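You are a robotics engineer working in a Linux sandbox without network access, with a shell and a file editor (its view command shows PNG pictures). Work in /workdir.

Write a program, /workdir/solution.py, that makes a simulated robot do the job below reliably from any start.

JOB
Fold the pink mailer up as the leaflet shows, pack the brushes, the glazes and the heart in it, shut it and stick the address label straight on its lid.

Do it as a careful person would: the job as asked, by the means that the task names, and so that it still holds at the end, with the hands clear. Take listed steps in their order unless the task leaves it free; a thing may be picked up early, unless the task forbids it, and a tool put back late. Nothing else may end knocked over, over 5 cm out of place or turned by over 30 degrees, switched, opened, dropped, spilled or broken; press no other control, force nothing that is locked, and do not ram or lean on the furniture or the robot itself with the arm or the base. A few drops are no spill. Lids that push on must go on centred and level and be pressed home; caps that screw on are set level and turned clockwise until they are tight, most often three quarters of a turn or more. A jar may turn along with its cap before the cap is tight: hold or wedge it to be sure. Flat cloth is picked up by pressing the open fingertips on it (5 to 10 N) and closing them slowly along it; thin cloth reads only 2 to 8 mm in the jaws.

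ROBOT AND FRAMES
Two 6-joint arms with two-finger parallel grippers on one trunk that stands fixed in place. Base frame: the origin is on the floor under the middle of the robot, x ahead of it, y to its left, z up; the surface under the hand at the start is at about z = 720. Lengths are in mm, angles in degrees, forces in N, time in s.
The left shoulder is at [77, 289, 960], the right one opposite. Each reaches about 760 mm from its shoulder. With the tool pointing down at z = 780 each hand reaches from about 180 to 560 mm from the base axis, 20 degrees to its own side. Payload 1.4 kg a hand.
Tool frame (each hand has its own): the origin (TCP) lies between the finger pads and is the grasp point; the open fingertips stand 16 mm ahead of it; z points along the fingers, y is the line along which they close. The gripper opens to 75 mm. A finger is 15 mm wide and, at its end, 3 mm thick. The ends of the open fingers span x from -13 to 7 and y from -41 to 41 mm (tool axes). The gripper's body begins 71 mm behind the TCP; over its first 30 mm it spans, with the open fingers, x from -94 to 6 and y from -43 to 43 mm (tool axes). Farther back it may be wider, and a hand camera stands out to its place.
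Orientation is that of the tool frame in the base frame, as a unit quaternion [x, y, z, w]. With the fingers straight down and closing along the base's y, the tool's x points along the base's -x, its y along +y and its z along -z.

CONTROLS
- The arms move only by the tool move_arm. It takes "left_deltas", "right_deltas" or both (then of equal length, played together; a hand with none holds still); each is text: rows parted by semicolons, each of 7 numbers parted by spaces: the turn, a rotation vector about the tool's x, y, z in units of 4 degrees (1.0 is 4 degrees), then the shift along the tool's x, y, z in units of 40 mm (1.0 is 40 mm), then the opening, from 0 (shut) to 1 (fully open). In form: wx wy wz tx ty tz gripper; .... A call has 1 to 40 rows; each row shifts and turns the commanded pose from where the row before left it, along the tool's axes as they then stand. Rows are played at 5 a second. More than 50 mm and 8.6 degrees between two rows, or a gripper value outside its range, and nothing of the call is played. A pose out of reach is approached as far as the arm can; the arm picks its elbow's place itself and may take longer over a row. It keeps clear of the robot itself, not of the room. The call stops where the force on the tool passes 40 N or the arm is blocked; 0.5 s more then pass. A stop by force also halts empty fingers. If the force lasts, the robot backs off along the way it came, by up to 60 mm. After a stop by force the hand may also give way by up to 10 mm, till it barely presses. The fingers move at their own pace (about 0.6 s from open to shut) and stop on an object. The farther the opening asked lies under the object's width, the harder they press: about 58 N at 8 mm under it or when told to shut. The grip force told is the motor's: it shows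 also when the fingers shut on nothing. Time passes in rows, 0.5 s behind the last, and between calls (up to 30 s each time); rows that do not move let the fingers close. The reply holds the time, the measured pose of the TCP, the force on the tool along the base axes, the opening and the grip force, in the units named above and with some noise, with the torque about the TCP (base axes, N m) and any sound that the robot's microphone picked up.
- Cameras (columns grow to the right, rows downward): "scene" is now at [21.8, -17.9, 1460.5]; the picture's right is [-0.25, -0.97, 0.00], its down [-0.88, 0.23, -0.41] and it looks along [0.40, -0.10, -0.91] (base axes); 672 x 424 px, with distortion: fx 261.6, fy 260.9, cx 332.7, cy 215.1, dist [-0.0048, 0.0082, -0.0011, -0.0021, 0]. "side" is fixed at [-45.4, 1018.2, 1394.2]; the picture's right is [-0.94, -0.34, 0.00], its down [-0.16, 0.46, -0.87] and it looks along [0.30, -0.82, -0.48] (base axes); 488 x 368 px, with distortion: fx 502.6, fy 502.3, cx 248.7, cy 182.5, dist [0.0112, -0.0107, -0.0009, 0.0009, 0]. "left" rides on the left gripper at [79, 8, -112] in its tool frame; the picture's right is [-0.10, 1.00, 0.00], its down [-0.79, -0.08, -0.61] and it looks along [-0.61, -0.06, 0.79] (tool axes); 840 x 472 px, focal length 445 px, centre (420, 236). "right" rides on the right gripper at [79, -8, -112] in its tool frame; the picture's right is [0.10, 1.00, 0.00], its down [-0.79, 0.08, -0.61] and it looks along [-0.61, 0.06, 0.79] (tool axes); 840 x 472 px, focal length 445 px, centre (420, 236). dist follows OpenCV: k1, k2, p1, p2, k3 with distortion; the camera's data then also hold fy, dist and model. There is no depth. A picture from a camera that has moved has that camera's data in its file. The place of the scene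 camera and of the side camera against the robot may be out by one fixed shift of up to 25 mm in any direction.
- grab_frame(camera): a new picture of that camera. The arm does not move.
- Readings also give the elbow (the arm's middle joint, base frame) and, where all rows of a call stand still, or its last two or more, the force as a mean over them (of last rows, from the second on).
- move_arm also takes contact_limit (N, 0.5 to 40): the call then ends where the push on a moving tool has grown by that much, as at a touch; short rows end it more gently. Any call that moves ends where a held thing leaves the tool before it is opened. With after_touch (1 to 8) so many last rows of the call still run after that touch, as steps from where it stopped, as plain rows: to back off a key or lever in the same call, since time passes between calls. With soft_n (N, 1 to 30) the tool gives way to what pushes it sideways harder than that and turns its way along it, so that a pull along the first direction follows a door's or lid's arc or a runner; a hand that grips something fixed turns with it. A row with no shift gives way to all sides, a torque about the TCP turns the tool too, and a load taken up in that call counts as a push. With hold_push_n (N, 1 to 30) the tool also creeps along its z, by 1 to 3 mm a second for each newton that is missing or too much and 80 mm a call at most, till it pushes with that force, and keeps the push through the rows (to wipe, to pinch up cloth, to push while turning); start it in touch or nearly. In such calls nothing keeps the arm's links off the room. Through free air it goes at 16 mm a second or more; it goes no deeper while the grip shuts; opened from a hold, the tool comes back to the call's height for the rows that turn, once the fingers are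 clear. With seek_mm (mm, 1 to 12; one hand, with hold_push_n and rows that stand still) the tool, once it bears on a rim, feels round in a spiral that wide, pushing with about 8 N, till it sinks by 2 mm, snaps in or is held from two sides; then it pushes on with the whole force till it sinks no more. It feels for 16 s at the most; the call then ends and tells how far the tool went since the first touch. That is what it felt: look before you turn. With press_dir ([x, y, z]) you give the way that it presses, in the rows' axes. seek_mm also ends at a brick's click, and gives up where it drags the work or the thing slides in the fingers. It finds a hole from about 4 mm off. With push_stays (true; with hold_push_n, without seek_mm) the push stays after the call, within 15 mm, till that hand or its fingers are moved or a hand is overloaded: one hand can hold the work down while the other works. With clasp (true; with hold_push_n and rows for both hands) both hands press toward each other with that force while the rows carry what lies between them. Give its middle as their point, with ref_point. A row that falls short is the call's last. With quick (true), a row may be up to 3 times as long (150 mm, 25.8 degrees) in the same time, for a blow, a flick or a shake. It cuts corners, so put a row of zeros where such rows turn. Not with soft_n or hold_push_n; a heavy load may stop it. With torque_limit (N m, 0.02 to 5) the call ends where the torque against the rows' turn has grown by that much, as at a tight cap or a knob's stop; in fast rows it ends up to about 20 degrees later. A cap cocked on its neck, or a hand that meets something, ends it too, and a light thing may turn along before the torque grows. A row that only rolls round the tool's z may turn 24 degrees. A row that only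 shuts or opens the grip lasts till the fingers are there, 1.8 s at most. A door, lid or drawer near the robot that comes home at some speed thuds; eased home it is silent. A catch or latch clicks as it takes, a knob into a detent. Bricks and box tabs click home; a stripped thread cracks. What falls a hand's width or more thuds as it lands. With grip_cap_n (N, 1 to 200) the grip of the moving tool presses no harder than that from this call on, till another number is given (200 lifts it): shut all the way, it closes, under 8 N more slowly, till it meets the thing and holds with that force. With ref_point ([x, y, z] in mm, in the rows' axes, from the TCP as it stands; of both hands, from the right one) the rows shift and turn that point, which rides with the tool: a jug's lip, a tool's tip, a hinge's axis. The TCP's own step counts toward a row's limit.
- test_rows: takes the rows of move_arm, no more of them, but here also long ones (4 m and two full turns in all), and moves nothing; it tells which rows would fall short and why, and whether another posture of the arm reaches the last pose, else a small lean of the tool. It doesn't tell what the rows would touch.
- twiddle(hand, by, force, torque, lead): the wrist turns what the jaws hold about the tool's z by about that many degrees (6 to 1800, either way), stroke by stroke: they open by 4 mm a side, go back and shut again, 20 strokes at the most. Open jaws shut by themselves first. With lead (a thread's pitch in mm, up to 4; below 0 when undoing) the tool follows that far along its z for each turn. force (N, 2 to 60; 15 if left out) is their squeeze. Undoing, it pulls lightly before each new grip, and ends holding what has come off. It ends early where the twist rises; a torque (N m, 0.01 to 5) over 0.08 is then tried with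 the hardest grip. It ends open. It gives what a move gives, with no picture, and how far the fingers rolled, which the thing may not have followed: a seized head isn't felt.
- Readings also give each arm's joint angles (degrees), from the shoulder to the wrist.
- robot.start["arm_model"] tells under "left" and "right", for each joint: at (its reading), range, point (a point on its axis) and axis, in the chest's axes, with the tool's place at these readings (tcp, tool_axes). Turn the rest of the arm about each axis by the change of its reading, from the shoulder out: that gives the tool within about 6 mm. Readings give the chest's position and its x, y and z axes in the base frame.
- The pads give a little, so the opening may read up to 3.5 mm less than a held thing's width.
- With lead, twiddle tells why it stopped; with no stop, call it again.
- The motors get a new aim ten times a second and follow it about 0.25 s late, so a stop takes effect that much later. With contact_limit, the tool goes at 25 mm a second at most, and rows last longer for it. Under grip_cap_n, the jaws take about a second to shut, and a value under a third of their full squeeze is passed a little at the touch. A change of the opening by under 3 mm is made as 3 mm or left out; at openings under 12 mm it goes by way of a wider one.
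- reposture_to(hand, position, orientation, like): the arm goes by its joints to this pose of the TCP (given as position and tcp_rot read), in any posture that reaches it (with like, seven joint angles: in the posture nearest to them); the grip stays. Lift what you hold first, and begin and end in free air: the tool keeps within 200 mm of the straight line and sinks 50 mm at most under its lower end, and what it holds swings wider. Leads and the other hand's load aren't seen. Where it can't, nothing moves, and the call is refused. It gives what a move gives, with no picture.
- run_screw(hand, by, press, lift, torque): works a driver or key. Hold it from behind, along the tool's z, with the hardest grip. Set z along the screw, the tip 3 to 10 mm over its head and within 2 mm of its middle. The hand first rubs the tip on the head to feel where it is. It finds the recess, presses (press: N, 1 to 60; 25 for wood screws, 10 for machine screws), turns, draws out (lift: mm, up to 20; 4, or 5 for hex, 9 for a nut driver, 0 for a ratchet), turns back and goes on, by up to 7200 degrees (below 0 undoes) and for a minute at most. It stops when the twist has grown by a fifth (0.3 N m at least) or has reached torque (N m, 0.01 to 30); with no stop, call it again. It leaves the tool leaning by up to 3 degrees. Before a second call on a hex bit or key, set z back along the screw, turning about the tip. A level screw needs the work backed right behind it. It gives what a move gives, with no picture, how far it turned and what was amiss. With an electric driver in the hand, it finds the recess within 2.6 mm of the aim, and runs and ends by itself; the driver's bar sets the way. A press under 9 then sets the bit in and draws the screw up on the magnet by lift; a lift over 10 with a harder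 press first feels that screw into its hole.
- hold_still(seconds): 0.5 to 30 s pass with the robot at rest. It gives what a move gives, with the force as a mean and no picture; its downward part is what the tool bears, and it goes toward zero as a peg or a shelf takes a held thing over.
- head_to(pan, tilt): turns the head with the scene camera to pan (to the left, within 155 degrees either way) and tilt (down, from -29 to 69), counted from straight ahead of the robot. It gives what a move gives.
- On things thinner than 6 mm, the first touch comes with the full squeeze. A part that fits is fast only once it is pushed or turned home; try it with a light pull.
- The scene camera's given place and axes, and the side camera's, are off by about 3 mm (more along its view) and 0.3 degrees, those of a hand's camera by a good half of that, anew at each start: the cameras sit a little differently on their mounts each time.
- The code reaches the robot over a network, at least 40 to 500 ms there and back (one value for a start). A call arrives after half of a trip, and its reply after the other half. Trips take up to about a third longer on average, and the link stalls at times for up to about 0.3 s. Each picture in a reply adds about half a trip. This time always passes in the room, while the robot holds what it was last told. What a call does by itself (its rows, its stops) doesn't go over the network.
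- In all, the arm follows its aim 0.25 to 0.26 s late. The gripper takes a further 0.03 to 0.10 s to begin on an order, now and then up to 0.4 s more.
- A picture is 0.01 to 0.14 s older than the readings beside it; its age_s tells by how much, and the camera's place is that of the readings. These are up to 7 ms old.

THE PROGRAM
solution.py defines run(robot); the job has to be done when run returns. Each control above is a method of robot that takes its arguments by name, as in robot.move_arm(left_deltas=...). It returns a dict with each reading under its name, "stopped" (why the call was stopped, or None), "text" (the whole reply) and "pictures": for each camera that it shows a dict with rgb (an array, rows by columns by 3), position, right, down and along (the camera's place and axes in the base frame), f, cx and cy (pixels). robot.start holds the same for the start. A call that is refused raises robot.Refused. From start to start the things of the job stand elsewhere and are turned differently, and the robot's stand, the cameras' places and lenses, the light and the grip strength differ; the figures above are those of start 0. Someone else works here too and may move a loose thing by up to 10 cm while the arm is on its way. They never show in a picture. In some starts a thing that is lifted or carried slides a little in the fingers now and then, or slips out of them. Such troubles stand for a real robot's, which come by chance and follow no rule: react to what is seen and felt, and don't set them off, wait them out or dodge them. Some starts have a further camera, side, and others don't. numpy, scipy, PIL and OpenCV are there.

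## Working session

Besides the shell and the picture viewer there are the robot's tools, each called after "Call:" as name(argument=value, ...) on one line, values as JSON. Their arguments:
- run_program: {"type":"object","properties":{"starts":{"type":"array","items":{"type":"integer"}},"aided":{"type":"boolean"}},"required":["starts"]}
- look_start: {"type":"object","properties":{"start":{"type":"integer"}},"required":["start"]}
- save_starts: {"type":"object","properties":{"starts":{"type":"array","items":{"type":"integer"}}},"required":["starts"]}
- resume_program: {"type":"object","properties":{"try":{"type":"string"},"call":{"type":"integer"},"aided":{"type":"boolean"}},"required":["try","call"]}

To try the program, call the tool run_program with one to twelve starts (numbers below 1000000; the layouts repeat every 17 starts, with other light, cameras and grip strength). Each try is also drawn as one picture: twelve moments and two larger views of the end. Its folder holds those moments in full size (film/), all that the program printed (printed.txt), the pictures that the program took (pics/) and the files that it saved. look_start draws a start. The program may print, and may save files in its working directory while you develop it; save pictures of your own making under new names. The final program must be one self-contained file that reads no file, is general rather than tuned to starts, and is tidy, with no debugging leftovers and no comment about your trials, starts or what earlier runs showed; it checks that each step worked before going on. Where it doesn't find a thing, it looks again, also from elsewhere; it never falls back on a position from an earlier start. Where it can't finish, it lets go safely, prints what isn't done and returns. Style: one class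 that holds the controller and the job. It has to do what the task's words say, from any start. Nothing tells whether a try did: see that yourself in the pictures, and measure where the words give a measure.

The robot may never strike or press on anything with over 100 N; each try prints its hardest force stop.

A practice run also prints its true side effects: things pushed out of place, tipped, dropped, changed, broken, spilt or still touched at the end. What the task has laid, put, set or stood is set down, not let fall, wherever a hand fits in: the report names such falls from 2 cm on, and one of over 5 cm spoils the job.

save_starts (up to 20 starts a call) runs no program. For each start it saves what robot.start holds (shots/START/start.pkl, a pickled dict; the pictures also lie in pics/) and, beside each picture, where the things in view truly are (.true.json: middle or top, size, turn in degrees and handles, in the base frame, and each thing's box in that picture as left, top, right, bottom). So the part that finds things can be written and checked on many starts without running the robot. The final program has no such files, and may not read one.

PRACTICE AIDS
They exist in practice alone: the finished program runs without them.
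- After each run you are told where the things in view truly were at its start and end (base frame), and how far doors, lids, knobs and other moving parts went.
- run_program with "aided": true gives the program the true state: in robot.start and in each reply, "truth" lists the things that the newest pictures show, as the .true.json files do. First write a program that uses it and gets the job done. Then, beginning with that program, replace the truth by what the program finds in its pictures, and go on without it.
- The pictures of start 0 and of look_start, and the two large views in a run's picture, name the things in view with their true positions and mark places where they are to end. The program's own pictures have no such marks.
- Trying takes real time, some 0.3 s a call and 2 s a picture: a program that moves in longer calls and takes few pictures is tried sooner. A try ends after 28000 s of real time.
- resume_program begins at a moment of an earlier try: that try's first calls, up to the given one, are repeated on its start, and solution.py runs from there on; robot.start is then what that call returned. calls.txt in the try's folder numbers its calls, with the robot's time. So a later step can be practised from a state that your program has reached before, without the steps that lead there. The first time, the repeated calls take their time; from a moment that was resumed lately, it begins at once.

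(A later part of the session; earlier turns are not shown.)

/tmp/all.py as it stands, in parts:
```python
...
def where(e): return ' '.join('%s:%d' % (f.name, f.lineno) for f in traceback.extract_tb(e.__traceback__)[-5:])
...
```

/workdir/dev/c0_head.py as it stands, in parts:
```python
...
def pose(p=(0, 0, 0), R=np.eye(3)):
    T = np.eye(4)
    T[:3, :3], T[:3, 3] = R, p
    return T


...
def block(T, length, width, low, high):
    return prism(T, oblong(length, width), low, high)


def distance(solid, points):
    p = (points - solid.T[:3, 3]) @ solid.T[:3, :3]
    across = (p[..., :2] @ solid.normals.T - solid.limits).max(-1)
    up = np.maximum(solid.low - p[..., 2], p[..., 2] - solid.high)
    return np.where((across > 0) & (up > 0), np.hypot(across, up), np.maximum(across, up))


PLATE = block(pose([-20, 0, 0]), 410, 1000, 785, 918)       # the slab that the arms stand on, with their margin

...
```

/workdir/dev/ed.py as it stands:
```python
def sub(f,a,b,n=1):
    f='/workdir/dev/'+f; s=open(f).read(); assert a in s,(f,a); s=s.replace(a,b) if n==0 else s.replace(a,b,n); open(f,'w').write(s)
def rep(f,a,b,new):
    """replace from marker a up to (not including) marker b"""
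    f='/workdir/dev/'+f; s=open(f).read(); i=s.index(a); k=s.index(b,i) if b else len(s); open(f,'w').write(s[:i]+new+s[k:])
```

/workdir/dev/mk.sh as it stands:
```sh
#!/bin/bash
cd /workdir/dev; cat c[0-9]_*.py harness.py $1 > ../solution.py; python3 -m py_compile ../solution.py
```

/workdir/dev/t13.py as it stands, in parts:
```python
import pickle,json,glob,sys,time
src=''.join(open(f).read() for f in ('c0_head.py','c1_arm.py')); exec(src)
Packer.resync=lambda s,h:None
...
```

```bash
cd /workdir; cat dev/c4_plan.py
```

```text
    # ------------------------------------------------------------ planning

    def balls(self, hand, q, opening):
        """Centres and radii of balls that cover a hand and its forearm, and their z in the tool's frame."""
        T, p, axes = self.chain(hand, q)
        shape = np.vstack([hand_shape(opening), self.arms[hand].cargo])
        centres = shape[:, :3] @ np.swapaxes(T[..., :3, :3], -1, -2) + T[..., None, :3, 3]
        motor = p[..., 4, :] - 40 * SIDE[hand] * axes[..., 4, :]
        arm = [p[..., 4, :], motor, *np.linspace(p[..., 3, :], p[..., 2, :], 6)]
        return (np.concatenate([centres, np.stack(arm, -2)], -2), np.r_[shape[:, 3], 36, 34, 42, 38, 38, 40, 44, 50],
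                np.r_[shape[:, 2], np.full(len(arm), -200)])

    def true_joints(self, hand, T):
        """The joint angles that an arm without errors would need for true poses, and the margin left."""
        errors = self.x[ERRORS[hand]]
        base, more = self.flaws(hand, errors, np.array([0, -5, -1, -0.5, 0, 0]))
        q, margin = self.solve(hand, inverse(base) @ T)
        limits = self.arms[hand].limits + more[:, None]
        return q, np.minimum(margin + 3, np.minimum(q - limits[:, 0], limits[:, 1] - q).min(-1))

    def occupied(self, hand, poses, opening):
        """Balls (x, y, z, radius) that cover a hand at true poses."""
        centres, radii, _ = self.balls(hand, self.true_joints(hand, np.array(poses))[0], opening)
        centres = apply(self.flaws(hand, self.x[ERRORS[hand]], np.zeros(6))[0], centres)
        return np.concatenate([np.c_[c, radii] for c in centres])

    def clearance(self, hand, q, opening, folds=None, touch=False, ignore=(), avoid=None, apart=28):
        """How freely a hand stands at these joint angles: 0 is in touch, 1 and more is ample room.

        With `touch` the fingertips may touch the mailer ('card') or the table too ('all').
        `avoid` holds the balls of the other arm, which are to be kept `apart`.
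        """
        centres, radii, z = self.balls(hand, q, opening)
        centres = apply(self.flaws(hand, self.x[ERRORS[hand]], np.zeros(6))[0], centres)
        wanted = np.clip(2 + 0.11 * (TIP - z), 2 if touch else 5, 14)
        gap = centres[..., 2] - TABLE
        box = (folds or {}).get('box', self.box())
        for name, T in panel_poses({**self.angles(), **(folds or {})}).items():
            if name not in ignore:
                HULLS[name].T = box @ T
                gap = np.minimum(gap, distance(HULLS[name], centres))
        if touch:
            gap[..., z > 5] = 99 if touch == 'all' else centres[..., z > 5, 2] - TABLE
        for name, solid in {**self.things, 'plate': PLATE}.items():
            if name not in ignore and distance(solid, centres[:, 0]).min() < 550 - 250 * (name in GOODS):
                gap = np.minimum(gap, distance(solid, centres))
        if avoid is None:
            other = OTHER[hand]
            avoid = self.occupied(other, [self.arms[other].goal], self.arms[other].grip * 75)
        near = np.flatnonzero(((avoid[:, :3] + avoid[:, 3:] + 95 > centres.min((0, 1)))
                               & (avoid[:, :3] - avoid[:, 3:] - 95 < centres.max((0, 1)))).all(1))
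        for part in np.array_split(near, 1 + len(near) // 100) if len(near) else ():
            gaps = cdist(centres.reshape(-1, 3), avoid[part, :3]) - avoid[part, 3]
            gap = np.minimum(gap, gaps.min(1).reshape(gap.shape) - apart)
        return ((gap - radii) / wanted).min(-1)

    def choose(self, hand, plan, ranges, stages, merit=None, avoid=None, jumps=None):
        """The values for which a plan's poses are in reach and have the most room.

        `plan` turns values into one pose for each stage. A range is (lowest, preferred, highest).
        A stage holds the arguments of `clearance`. `merit` rates values on the same scale as room.
        """
        low, liked, high = np.array(ranges, float).T
        span = np.maximum(high - low, 1e-6)
        values = low + span * self.random.random((100 * len(low), len(low)))
        values[0] = liked
        kept = []
        for spread in np.geomspace(0.2, 0.015, 2 * len(low)):
            q, margin = self.true_joints(hand, np.array([plan(*v) for v in values]))
            jump = np.abs(np.diff(q, axis=1))[:, jumps or slice(None)].max((1, 2), initial=0)
            room = np.minimum(margin.min(1) / 8, (100 - jump) / 8)
            if merit:
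                room = np.minimum(room, [merit(*v) for v in values])
            worth = np.argsort(-room)[:150]
            room[np.setdiff1d(np.arange(len(room)), worth)] = -99
            for k, stage in enumerate(stages):
                room[worth] = np.minimum(room[worth], self.clearance(hand, q[worth, k], avoid=avoid, **stage))
            score = np.minimum(room, 1 + 0.03 * np.minimum(room, 3)) - 0.8 * (((values - liked) / span) ** 2).sum(1)
            kept = sorted(kept + list(zip(score, room, values.tolist())), reverse=True)[:5]
            values = np.array([v for _, _, v in kept]).repeat(12, 0)
            values = np.clip(values + spread * span * self.random.normal(size=values.shape), low, high)
        self.chosen(hand, plan, stages, avoid, *kept[0][1:])
        if kept[0][1] < self.least:
            raise Failed(f'there is no room for the {hand} hand')
        self.room = min(self.room, kept[0][1])
        return kept[0][2]

    def route(self, hand, T, openings, apart):
        """Joint angles along a clear way to a pose. Where it begins or ends close to something, it soon gains room."""
        arm = self.arms[hand]

        def steps(poses):
            qs, margins = self.true_joints(hand, np.array(poses))
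            way = [qs[:1]]
            for a, b in zip(qs, qs[1:]):
                way.append(np.linspace(a, b, 2 + int(np.abs((b - a) * [1, 1, 1, 0.6, 0.5, 0.3]).max() / 1.5))[1:])
            return np.concatenate(way), margins[1:-1].min(initial=99)

        def room(qs):
            return np.min([self.clearance(hand, qs, opening, apart=apart) for opening in openings], 0)

        def routes():
            yield []
            for lift in (40, 90, 160):
                up = pose([0, 0, lift])
                yield from ([up @ T], [up @ arm.goal], [up @ arm.goal, up @ T])
            back = pose([0, 0, -50])
            for via in ([], [self.rest_pose(hand)]):
                yield from (via + [T @ back], [arm.goal @ back] + via, [arm.goal @ back] + via + [T @ back])
            for _ in range(120):
                a, b = (nudge(np.r_[self.random.normal(0, 45, 3), self.random.normal(0, 8, 3)]) for _ in 'ab')
                up = pose([0, 0, self.random.uniform(0, 120)])
                yield [up @ arm.goal @ a, up @ T @ b]

        first, last = room(self.true_joints(hand, np.array([arm.goal, T]))[0]) - 0.1
        best = (-99, -99, None)
        for via in routes():
            qs, margin = steps([arm.goal, *via, T])
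            if margin > 4:
                rooms, gain = room(qs), 0.07 * np.arange(len(qs))
                wanted = np.minimum(np.minimum(first + gain, last + gain[::-1]), 0.9)
                best = max(best, ((rooms - wanted).min(), rooms.min(), qs), key=lambda found: found[0])
                if best[0] >= 0:
                    break
        if best[1] < min(0.1, first, last):
            raise Failed(f'there is no clear way for the {hand} hand')
        return best[2]

    def go(self, hand, T, opening=None):
        """Takes a hand to a true pose by a way that is clear; wider of the other arm, if the robot refuses to pass it."""
        arm, base = self.arms[hand], self.flaws(hand, self.x[ERRORS[hand]], np.zeros(6))[0]
        opening = arm.grip * 75 if opening is None else opening
        self.realign(hand)
        for apart in (28, 45, 62):
            goals = base @ self.chain(hand, self.route(hand, T, {arm.grip * 75, opening}, apart)[2:-1:2])[0]
            arm.goal, arm.trim = T, arm.trim * 0.5
            if self.drive({hand: [self.joints_for(hand, G)[0] for G in (*goals, T)]}, {hand: opening / 75}, firm=False):
                return self.realign(hand)
            if 'the other arm' not in self.reply['text']:
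                break
        raise Failed(f'the {hand} arm was stopped on its way')

    @staticmethod
    def rest_pose(hand):
        return pose([290, -SIDE[hand] * 470, 985], DOWN)

    def rest(self, *hands):
        for hand in hands:
            if np.abs(difference(self.arms[hand].goal, self.rest_pose(hand))).max() > 20:
                self.go(hand, self.rest_pose(hand))

    def look(self, hand, point, way, far=(120, 160, 280), slack=25):
        """A picture of a point by a hand's camera, taken about along a direction."""
        heading, lean = np.degrees(np.arctan2(way[1], way[0])), np.degrees(np.arctan2(np.hypot(*way[:2]), -way[2]))

        def plan(heading, lean, roll, far):
            return [pose(point, rz(heading) @ tilted(lean, 0, 0) @ rz(roll)) @ pose([0, 0, -far], ry(25)) @ pose([-79, 0, 112])]

        ranges = [heading + np.array([-slack, 0, slack]), lean + np.array([-slack, 0, slack]), (-180, 0, 180), far]
        self.go(hand, plan(*self.choose(hand, plan, ranges, [dict(opening=75)]))[0], 75)
        return self.shot(hand)

    def look_down(self, hand, point, far=(190, 240, 320)):
        """A picture of a point from above, and a little from the side of the hand's shoulder."""
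        way = unit((point - self.arms[hand].base) * [1, 1, 0])
        return self.look(hand, point, 0.3 * way - [0, 0, 1], far, 30)

    def refit(self, cam, creases):
        """Fits the estimate to a picture, after checking the angles of these creases. Returns whether it fits."""
        self.loosen(3, 1.5)
        x, P = self.x.copy(), self.P.copy()
        found = self.track(cam) or (cam.name == 'scene' and self.search_mailer(cam, 45) and self.track(cam))
        for _ in range(3):
            if not sum(self.gauge(cam, name) for name in creases):
                break
            gauged = {name: self.angles()[name] for name in creases}
            self.x[BOX.stop:], self.P = x[BOX.stop:], P.copy()
            self.x[BOX] = self.x[BOX] if cam.name == 'scene' else x[BOX]
            self.loosen(5, 2)
            self.expect(gauged, 6)
            found = self.track(cam)
        return found

    def watch(self, *creases):
        """Finds the mailer anew from the head, and checks the angles of these creases."""
        for pan in (0, 15, -15):
            if pan:
                self.take(self.robot.head_to(pan=pan, tilt=62))
            cam = self.shot('scene')
            if self.refit(cam, creases):
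                self.say('watched')
                return cam
        raise Failed('the mailer is not to be seen')

    def survey(self):
        """Finds the blank, measures the errors of both arms against it, and finds the other things."""
        self.play({hand: [self.rest_pose(hand)] for hand in HANDS}, step=40, swing=7)
        self.take(self.robot.head_to(pan=0, tilt=62))
        self.x[BOX] = 400, 0, -90
        self.search_mailer(self.shot('scene'), 180)
        self.loosen(25, 2)
        self.watch()
        for hand in HANDS:
            for swing, lean, roll, back in ((0, 15, 0, 170), (-25, 35, 50, 180), (25, 35, -50, 180), (0, 5, 0, 130)):
                centre = apply(self.box(), [0, 30, 0])
                heading = np.degrees(np.arctan2(*(centre - self.arms[hand].base)[1::-1]))

                def plan(lean, back):
                    return [pose(centre, rz(heading + swing) @ tilted(lean, 0, 0) @ rz(roll)) @ pose([0, 0, -back])]

                values = self.choose(hand, plan, [(0, lean, 65), (120, back, 300)], [dict(opening=75)])
                self.go(hand, plan(*values)[0], 75)
                if not self.track(self.shot(hand)):
                    self.rest(hand)
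                    self.watch()
            self.rest(hand)
        for pan in (0, 20, -20):
            self.take(self.robot.head_to(pan=pan, tilt=62))
            if self.find_things(self.watch()):
                return
        raise Failed('the goods, the label or the leaflet are not to be seen')

    # ------------------------------------------------------------ giving each step a place
    # A step is a generator: it plans, yields, and then acts. So it can be planned for any place of the mailer.

    def rehearse(self, step, place, least):
        """Plans a step as if the mailer stood at a place. Returns the room in it, or -9 if that is under `least`."""
        here, goals = self.x[BOX].copy(), {hand: arm.goal for hand, arm in self.arms.items()}
        motion, self.x[BOX], self.room, self.least = self.box(place) @ inverse(self.box()), place, 9.0, least
        try:
            if self.carrier:
                arm = self.arms[self.carrier]
                arm.goal = motion @ arm.goal
                if np.abs(place - here).max() > 0:
                    self.choose(self.carrier, lambda _: [arm.goal], [(0, 0, 0)], [dict(opening=CARD, ignore=PANELS)])
            next(step)
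            return self.room
        except Failed:
            return -9.0
        finally:
            self.x[BOX], self.least = here, 0.1
            for hand, arm in self.arms.items():
                arm.goal = goals[hand]

    def free_ways(self, hands, wish):
        """Ways along which the mailer can be slid, each with a hand; the most promising ones come first."""
        liked, scales, spots = WISHES[wish]
        here, poses = self.x[BOX].copy(), panel_poses(self.angles())
        rim = np.concatenate([apply(poses[name], RIMS[name][0][::3]) for name in PANELS])
        solids = [solid for name, solid in self.things.items() if name != 'label']

        def gap(place):
            T = self.box(place)
            return min(apply(T, [(-98, -59, 0), (98, -59, 0)])[:, 0].min() - self.edge + 8,
                       *[distance(solid, apply(T, rim)).min() for solid in solids])

        found = []
        for place in self.random.uniform((320, -260, -140), (500, 120, -45), (5000, 3)):
            for hand in hands:
                cost = (((place - liked) / scales) ** 2).sum() + (((place - here) / (300, 300, 90)) ** 2).sum()
                points = apply(self.box(place), [(SIDE[hand] * X, Y, 70) for X, Y, _, _ in spots])
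                short = np.maximum([spot[2] for spot in spots] - points[:, 0], 0)
                shoulders = [self.arms[hand if spot[0] > 0 else OTHER[hand]].base for spot in spots]
                far = np.linalg.norm((points - shoulders)[:, :2], axis=1) - [spot[3] for spot in spots]
                tight = 70 - np.min([distance(solid, points) for solid in solids], 0)
                cost += (short ** 2 + np.maximum(far, 0) ** 2 + np.maximum(tight, 0) ** 2).sum() / 15 ** 2
                if wish == 'front':
                    cost += max(self.edge + 12 - apply(self.box(place), [SIDE[hand] * 55, -130, 0])[0], 0) ** 2 / 9
                found.append((cost, hand, place))
        given, narrowest = [], min(gap(here) - 1, 4)
        for _, hand, place in sorted(found, key=lambda entry: entry[0]):
            if all(hand != h or np.abs((place - p) / (22, 40, 8)).max() > 1 for h, p in given) and gap(place) > 9:
                for detour in (0, 40, 80):
                    way = np.linspace(here, place, 4) - np.outer((0, 1, 1, 0), (detour, 0, 0))
                    if all(gap(passed) > narrowest for passed in (*way[1:3], *(way[1:] + way[:-1]) / 2)):
                        given.append((hand, place))
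                        yield hand, way
                        break

    def perform(self, make_step, hands, wish, enough=0.65):
        """Does a step with one of these hands, after sliding the mailer to a better place if it is cramped."""
        here, best = self.x[BOX].copy(), SimpleNamespace(room=0.1, step=None)
        elsewhere = self.free_ways(hands, wish) if self.handles() else ()
        for k, (hand, way) in enumerate(chain([(hand, [here]) for hand in hands], islice(elsewhere, 12))):
            step, least = make_step(hand), best.room + 0.1 * (best.step is not None)
            room, drag = self.rehearse(step, way[-1], least), None
            if room > 0 and len(way) > 1:
                drag = next((d for d in (self.drag(way, *handle) for handle in self.handles())
                             if self.rehearse(d, here, 0.4) > 0), None)
            self.note('rehearsed', wish, hand, way[-1], '%.2f' % room, drag is not None)
            if room > 0 and (drag or len(way) == 1):
                best = SimpleNamespace(room=room, step=step, hand=hand, place=way[-1], drag=drag)
            if best.room >= enough - 0.04 * max(k - 4, 0):
                break
        if best.step is None:
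            raise Failed('there is no place on the table that leaves room for the hands')
        if best.drag:
            self.planned = self.box()
            next(best.drag, None)
            if np.abs((self.x[BOX] - best.place) / (12, 12, 5)).max() > 1:
                raise Failed('the mailer did not follow')
        self.planned = self.box(best.place)
        next(best.step, None)
        return best.hand

    def shifted(self, path):
        """Planned poses, carried over to where the mailer is now."""
        return [self.box() @ inverse(self.planned) @ T for T in path]

    def approach(self, hand, path, opening):
        """Goes to the first pose of a planned path, and corrects the path by what the hand's camera sees there."""
        self.go(hand, self.shifted(path)[0], opening)
        self.loosen(1, 0.4)
        shift = slice(ERRORS[hand].start + 6, ERRORS[hand].start + 8)
        self.P[shift, shift] += 0.5 * np.eye(2)
        if not self.track(self.shot(hand)):
            raise Failed('the mailer is not where it was')
        return self.shifted(path)
```

```bash
cd /workdir/dev; cat > /tmp/p1.py <<'EOF'
from ed import *
sub('c0_head.py', "PLATE = block(pose([-20, 0, 0]), 410, 1000, 785, 918)       # the slab that the arms stand on, with their margin",
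 "PLATE = block(pose([-42, 0, 0]), 400, 960, 802, 903)        # the slab that the arms stand on")
sub('c4_plan.py', """        for name, solid in {**self.things, 'plate': PLATE}.items():
""", """        gap = np.minimum(gap, distance(PLATE, centres) - np.where((z < -40) & (z > -120), 15, 6))
        for name, solid in self.things.items():
""")
EOF
PYTHONPATH=. python3 /tmp/p1.py; grep -n "plate" *.py | grep -v "^e[0-9]" | head; cat dryall.sh; cd ..; bash dev/dryall.sh 3 4 2>&1 | tail -40
```

```text
c2_see.py:189:            _, score, _, (u, v) = cv2.minMaxLoc(cv2.matchTemplate(view, shape / np.abs(shape).sum(), cv2.TM_CCORR))
c2_see.py:237:        def sums(image, template):
c2_see.py:238:            return cv2.matchTemplate(image, template, cv2.TM_CCORR).astype(float)
harness.py:85:                for n in [*PANELS, *self.things, 'plate']:
plot.py:7:        for n,s in {**j.things,'plate':PLATE}.items():
#!/bin/bash
# dryall.sh layouts...   (two at a time, in the background)
cd /workdir/dev; rm -f /tmp/dry*.txt /tmp/dryerr*
printf '%s\n' "$@" | WHY=1 OMP_NUM_THREADS=1 xargs -P2 -I{} sh -c 'timeout 500 python3 dry.py {} > /tmp/dryerr{} 2>&1'
for n in "$@"; do echo "== $n $(grep STEP /tmp/dry$n.txt | tail -1 | cut -c1-90) $(tail -1 /tmp/dry$n.txt | cut -c1-60) $(tail -n1 /tmp/dryerr$n | cut -c1-150)"; grep -E "TROUBLE" /tmp/dry$n.txt | cut -c1-150 | uniq -c | head -3; done
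== 3 STEP pressing the label on t979 cpu 100 [419.4 -19.7 -85.2] DONE 
== 4 STEP pressing the label on t981 cpu 154 [395.  -29.7 -82.1] DONE 
      1   TROUBLE bending the front ear by 80 degrees there is no place on the table that leaves room for the hands until_done:2201 perform:1184
```

```bash
cd /workdir; sed -n 80,92p dev/harness.py; bash dev/mk.sh e51.py; cat dev/c9_job.py; cat dev/e51.py
```

```text
        for k, st in enumerate(stages):
            c = self.clearance(hand, q[k:k + 1], avoid=avoid, **st)[0]; s = '%d:' % k
            if m[k] < 6: s += ' lim%.0f %s' % (m[k], q[k].astype(int))
            if c < 0.6:
                s += ' c%.1f' % c
                for n in [*PANELS, *self.things, 'plate']:
                    if self.clearance(hand, q[k:k + 1], avoid=avoid, **{**st, 'ignore': [*st.get('ignore', ()), n]})[0] > c + 0.01: s += ' ' + n; break
                else: s += ' arm' if self.clearance(hand, q[k:k + 1], avoid=np.array([[0, 0, 9e3, 1.]]), **st)[0] > c + 0.01 else ' table?'
            if len(s) > 3: out.append(s)
        log('    why', plan_name(), hand, np.array(v), 'room %.2f' % room, '; '.join(out)[:260])
    def goods(self):
        m = self.robot.truth.get('pink mailer')
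        if not m: return ''

    # ------------------------------------------------------------ the job

    def recover(self, *creases):
        """Takes both hands away and sees how the mailer and these creases stand."""
        for hand in sorted(HANDS, key=lambda hand: hand == self.carrier):
            self.withdraw(hand)
        self.loosen(10, 5)
        self.watch(*creases)

    def until_done(self, what, todo, make_step, wish, creases=(), tries=6):
        """Repeats a step until `todo` no longer names any hands that it is left to."""
        for _ in range(tries):
            if not todo():
                break
            try:
                self.perform(make_step, todo(), wish)
            except Failed as trouble:
                self.note('TROUBLE', what, trouble, where(trouble))
                self.recover(*creases)
            self.say('STEP ' + what)
        if todo():
            raise Failed(what + ' did not work')
        self.mark(what.replace(' ', '_'))

    def bend(self, panel, least, make_step, wish):
        """Repeats a step until a panel in the middle, or the two of its kind, stay bent by this much."""
        creases = {hand: panel if panel in PANELS else f'{hand} {panel}' for hand in HANDS}
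        self.until_done(f'bending the {panel} by {least} degrees',
                        lambda: [hand for hand in HANDS if self.angles()[creases[hand]] < least],
                        make_step, wish, sorted(set(creases.values())))

    def unrolled(self):
        return [hand for hand in HANDS if self.angles()[hand + ' outer'] < 80]

    def fold_walls(self):
        """Rolls both side walls; one hand holds the mailer while the other one works."""
        for _ in range(8):
            todo = self.unrolled()
            if not todo:
                break
            try:
                if len(todo) == 1:
                    self.perform(self.roll, todo, 'second wall')
                elif self.angles()['back'] < 20 and not self.carrier:
                    self.perform(lambda hand: self.raise_back(hand, 64, 30), HANDS, 'back')
                else:
                    self.perform(self.roll, [OTHER[self.carrier]] if self.carrier else todo, 'first wall')
            except Failed as trouble:
                self.note('TROUBLE walls', trouble, where(trouble))
                self.recover(*['back'] * (len(todo) == 2), *[f'{hand} {part}' for hand in todo for part in ('outer', 'inner')])
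            self.say('STEP roll')
            self.mark('wall%d' % len(self.unrolled()))
        self.recover()
        if self.unrolled():
            raise Failed('rolling the side walls did not work')
        self.mark('tray')

    def fold(self):
        self.bend('back ear', 80, self.fold_back_ear, 'ear')
        self.bend('front', 38, self.raise_front, 'front')
        self.bend('front', 66, self.overfold_front, 'front')
        self.bend('front ear', 80, self.fold_front_ear, 'ear')
        self.bend('inner', 9, self.lift_inner_wall, 'side')
        self.fold_walls()
        self.bend('wing', 74, self.fold_wing, 'lid')
        self.bend('flap', 68, self.fold_flap, 'lid')

    def fill(self):
        for name in GOODS:
            self.until_done('packing the ' + name,
                            lambda: [] if self.packed(name) else ['left' if self.places[name][1, 3] > -60 else 'right'],
                            lambda hand: self.pack(hand, name), 'lid')
            del self.things[name]
        self.rest(*HANDS)

    def shut(self):
        self.bend('lid', 80, self.shut_lid, 'lid')

    def label(self):
        self.until_done('laying the label', lambda: [] if self.label_laid else ['right'], self.stick_label, 'lid', tries=3)
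        self.until_done('pressing the label on', lambda: [] if self.label_off else HANDS, self.press_label, 'lid', tries=2)
        if self.label_off[0] > 10 or self.label_off[1] > 5:
            print('The label is stuck %.0f mm and %.0f degrees off its place.' % self.label_off)

    def work(self):
        steps = [('find the things', self.survey), ('fold the mailer', self.fold), ('pack the goods', self.fill),
                 ('shut the lid', self.shut), ('stick the label on', self.label)]
        try:
            while steps:
                steps[0][1]()
                steps.pop(0)
        except (Failed, self.robot.Refused) as trouble:
            print(f'Stopped: {trouble}. Not done:', ', '.join(name for name, _ in steps))
            for hand in HANDS:
                with suppress(Failed, self.robot.Refused):
                    self.withdraw(hand)
        else:
            print('The mailer is folded, packed, shut and labelled.')


def run(robot):
    Packer(robot).work()
CK=None
def experiment(j):
    j.survey(); j.say('surveyed'); j.mark('cal')
    pickle.dump(dict(things=j.things,places=j.places,edge=j.edge,x=j.x),open('world.pkl','wb'))
    T=j.robot.truth
    if T:
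        m=T['pink mailer']; G=j.box()@inverse(pose([*m['centre'][:2],720],rz(m['yaw'])))
        for n,k in (('brushes','brushes'),('glazes','glazes'),('heart','heart'),('board','goods board'),('label','address label')):
            if k in T:
                t=T[k]; log('ERR',n,difference(j.places[n],G@pose([*t['centre'][:2],t['foot_top_z'][1]],rz(t['yaw']-90*(n=='heart'))))[[0,1,2,5]])
    log('edge',j.edge,'leaflet',j.places['leaflet'][:3,3],{h:j.things[h+' furniture'].T[1,3] for h in HANDS})
    j.fold(); j.fill(); j.shut(); j.label(); j.snap('scene'); j.say('DONE'); print('done',j.labelled)
```

```bash
cd /workdir; grep -n "labelled" dev/c*.py; sed -i "s/print('done',j.labelled)/print('done',j.label_off)/" dev/e51.py; bash dev/mk.sh e51.py; python3 -c "import ast;ast.parse(open('solution.py').read())"; nproc; cat dev/sum.sh
```

```text
dev/c9_job.py:99:            print('The mailer is folded, packed, shut and labelled.')
2
#!/bin/bash
# compact summary of logs
for f in "$@"; do echo "== $f: $(grep -c -e '-9.00' $f) rejected;" $(grep -E "rehearsed" $f | grep -v -e '-9.00' | awk '{printf "%s%s:%s%s ", $2, substr($3,1,1), $(NF-1), ($NF=="True"?"*":"")}'); grep -E "TROUBLE|FAILED|DONE|label plan" $f | cut -c1-230 | uniq | head -${N:-5}; done
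```

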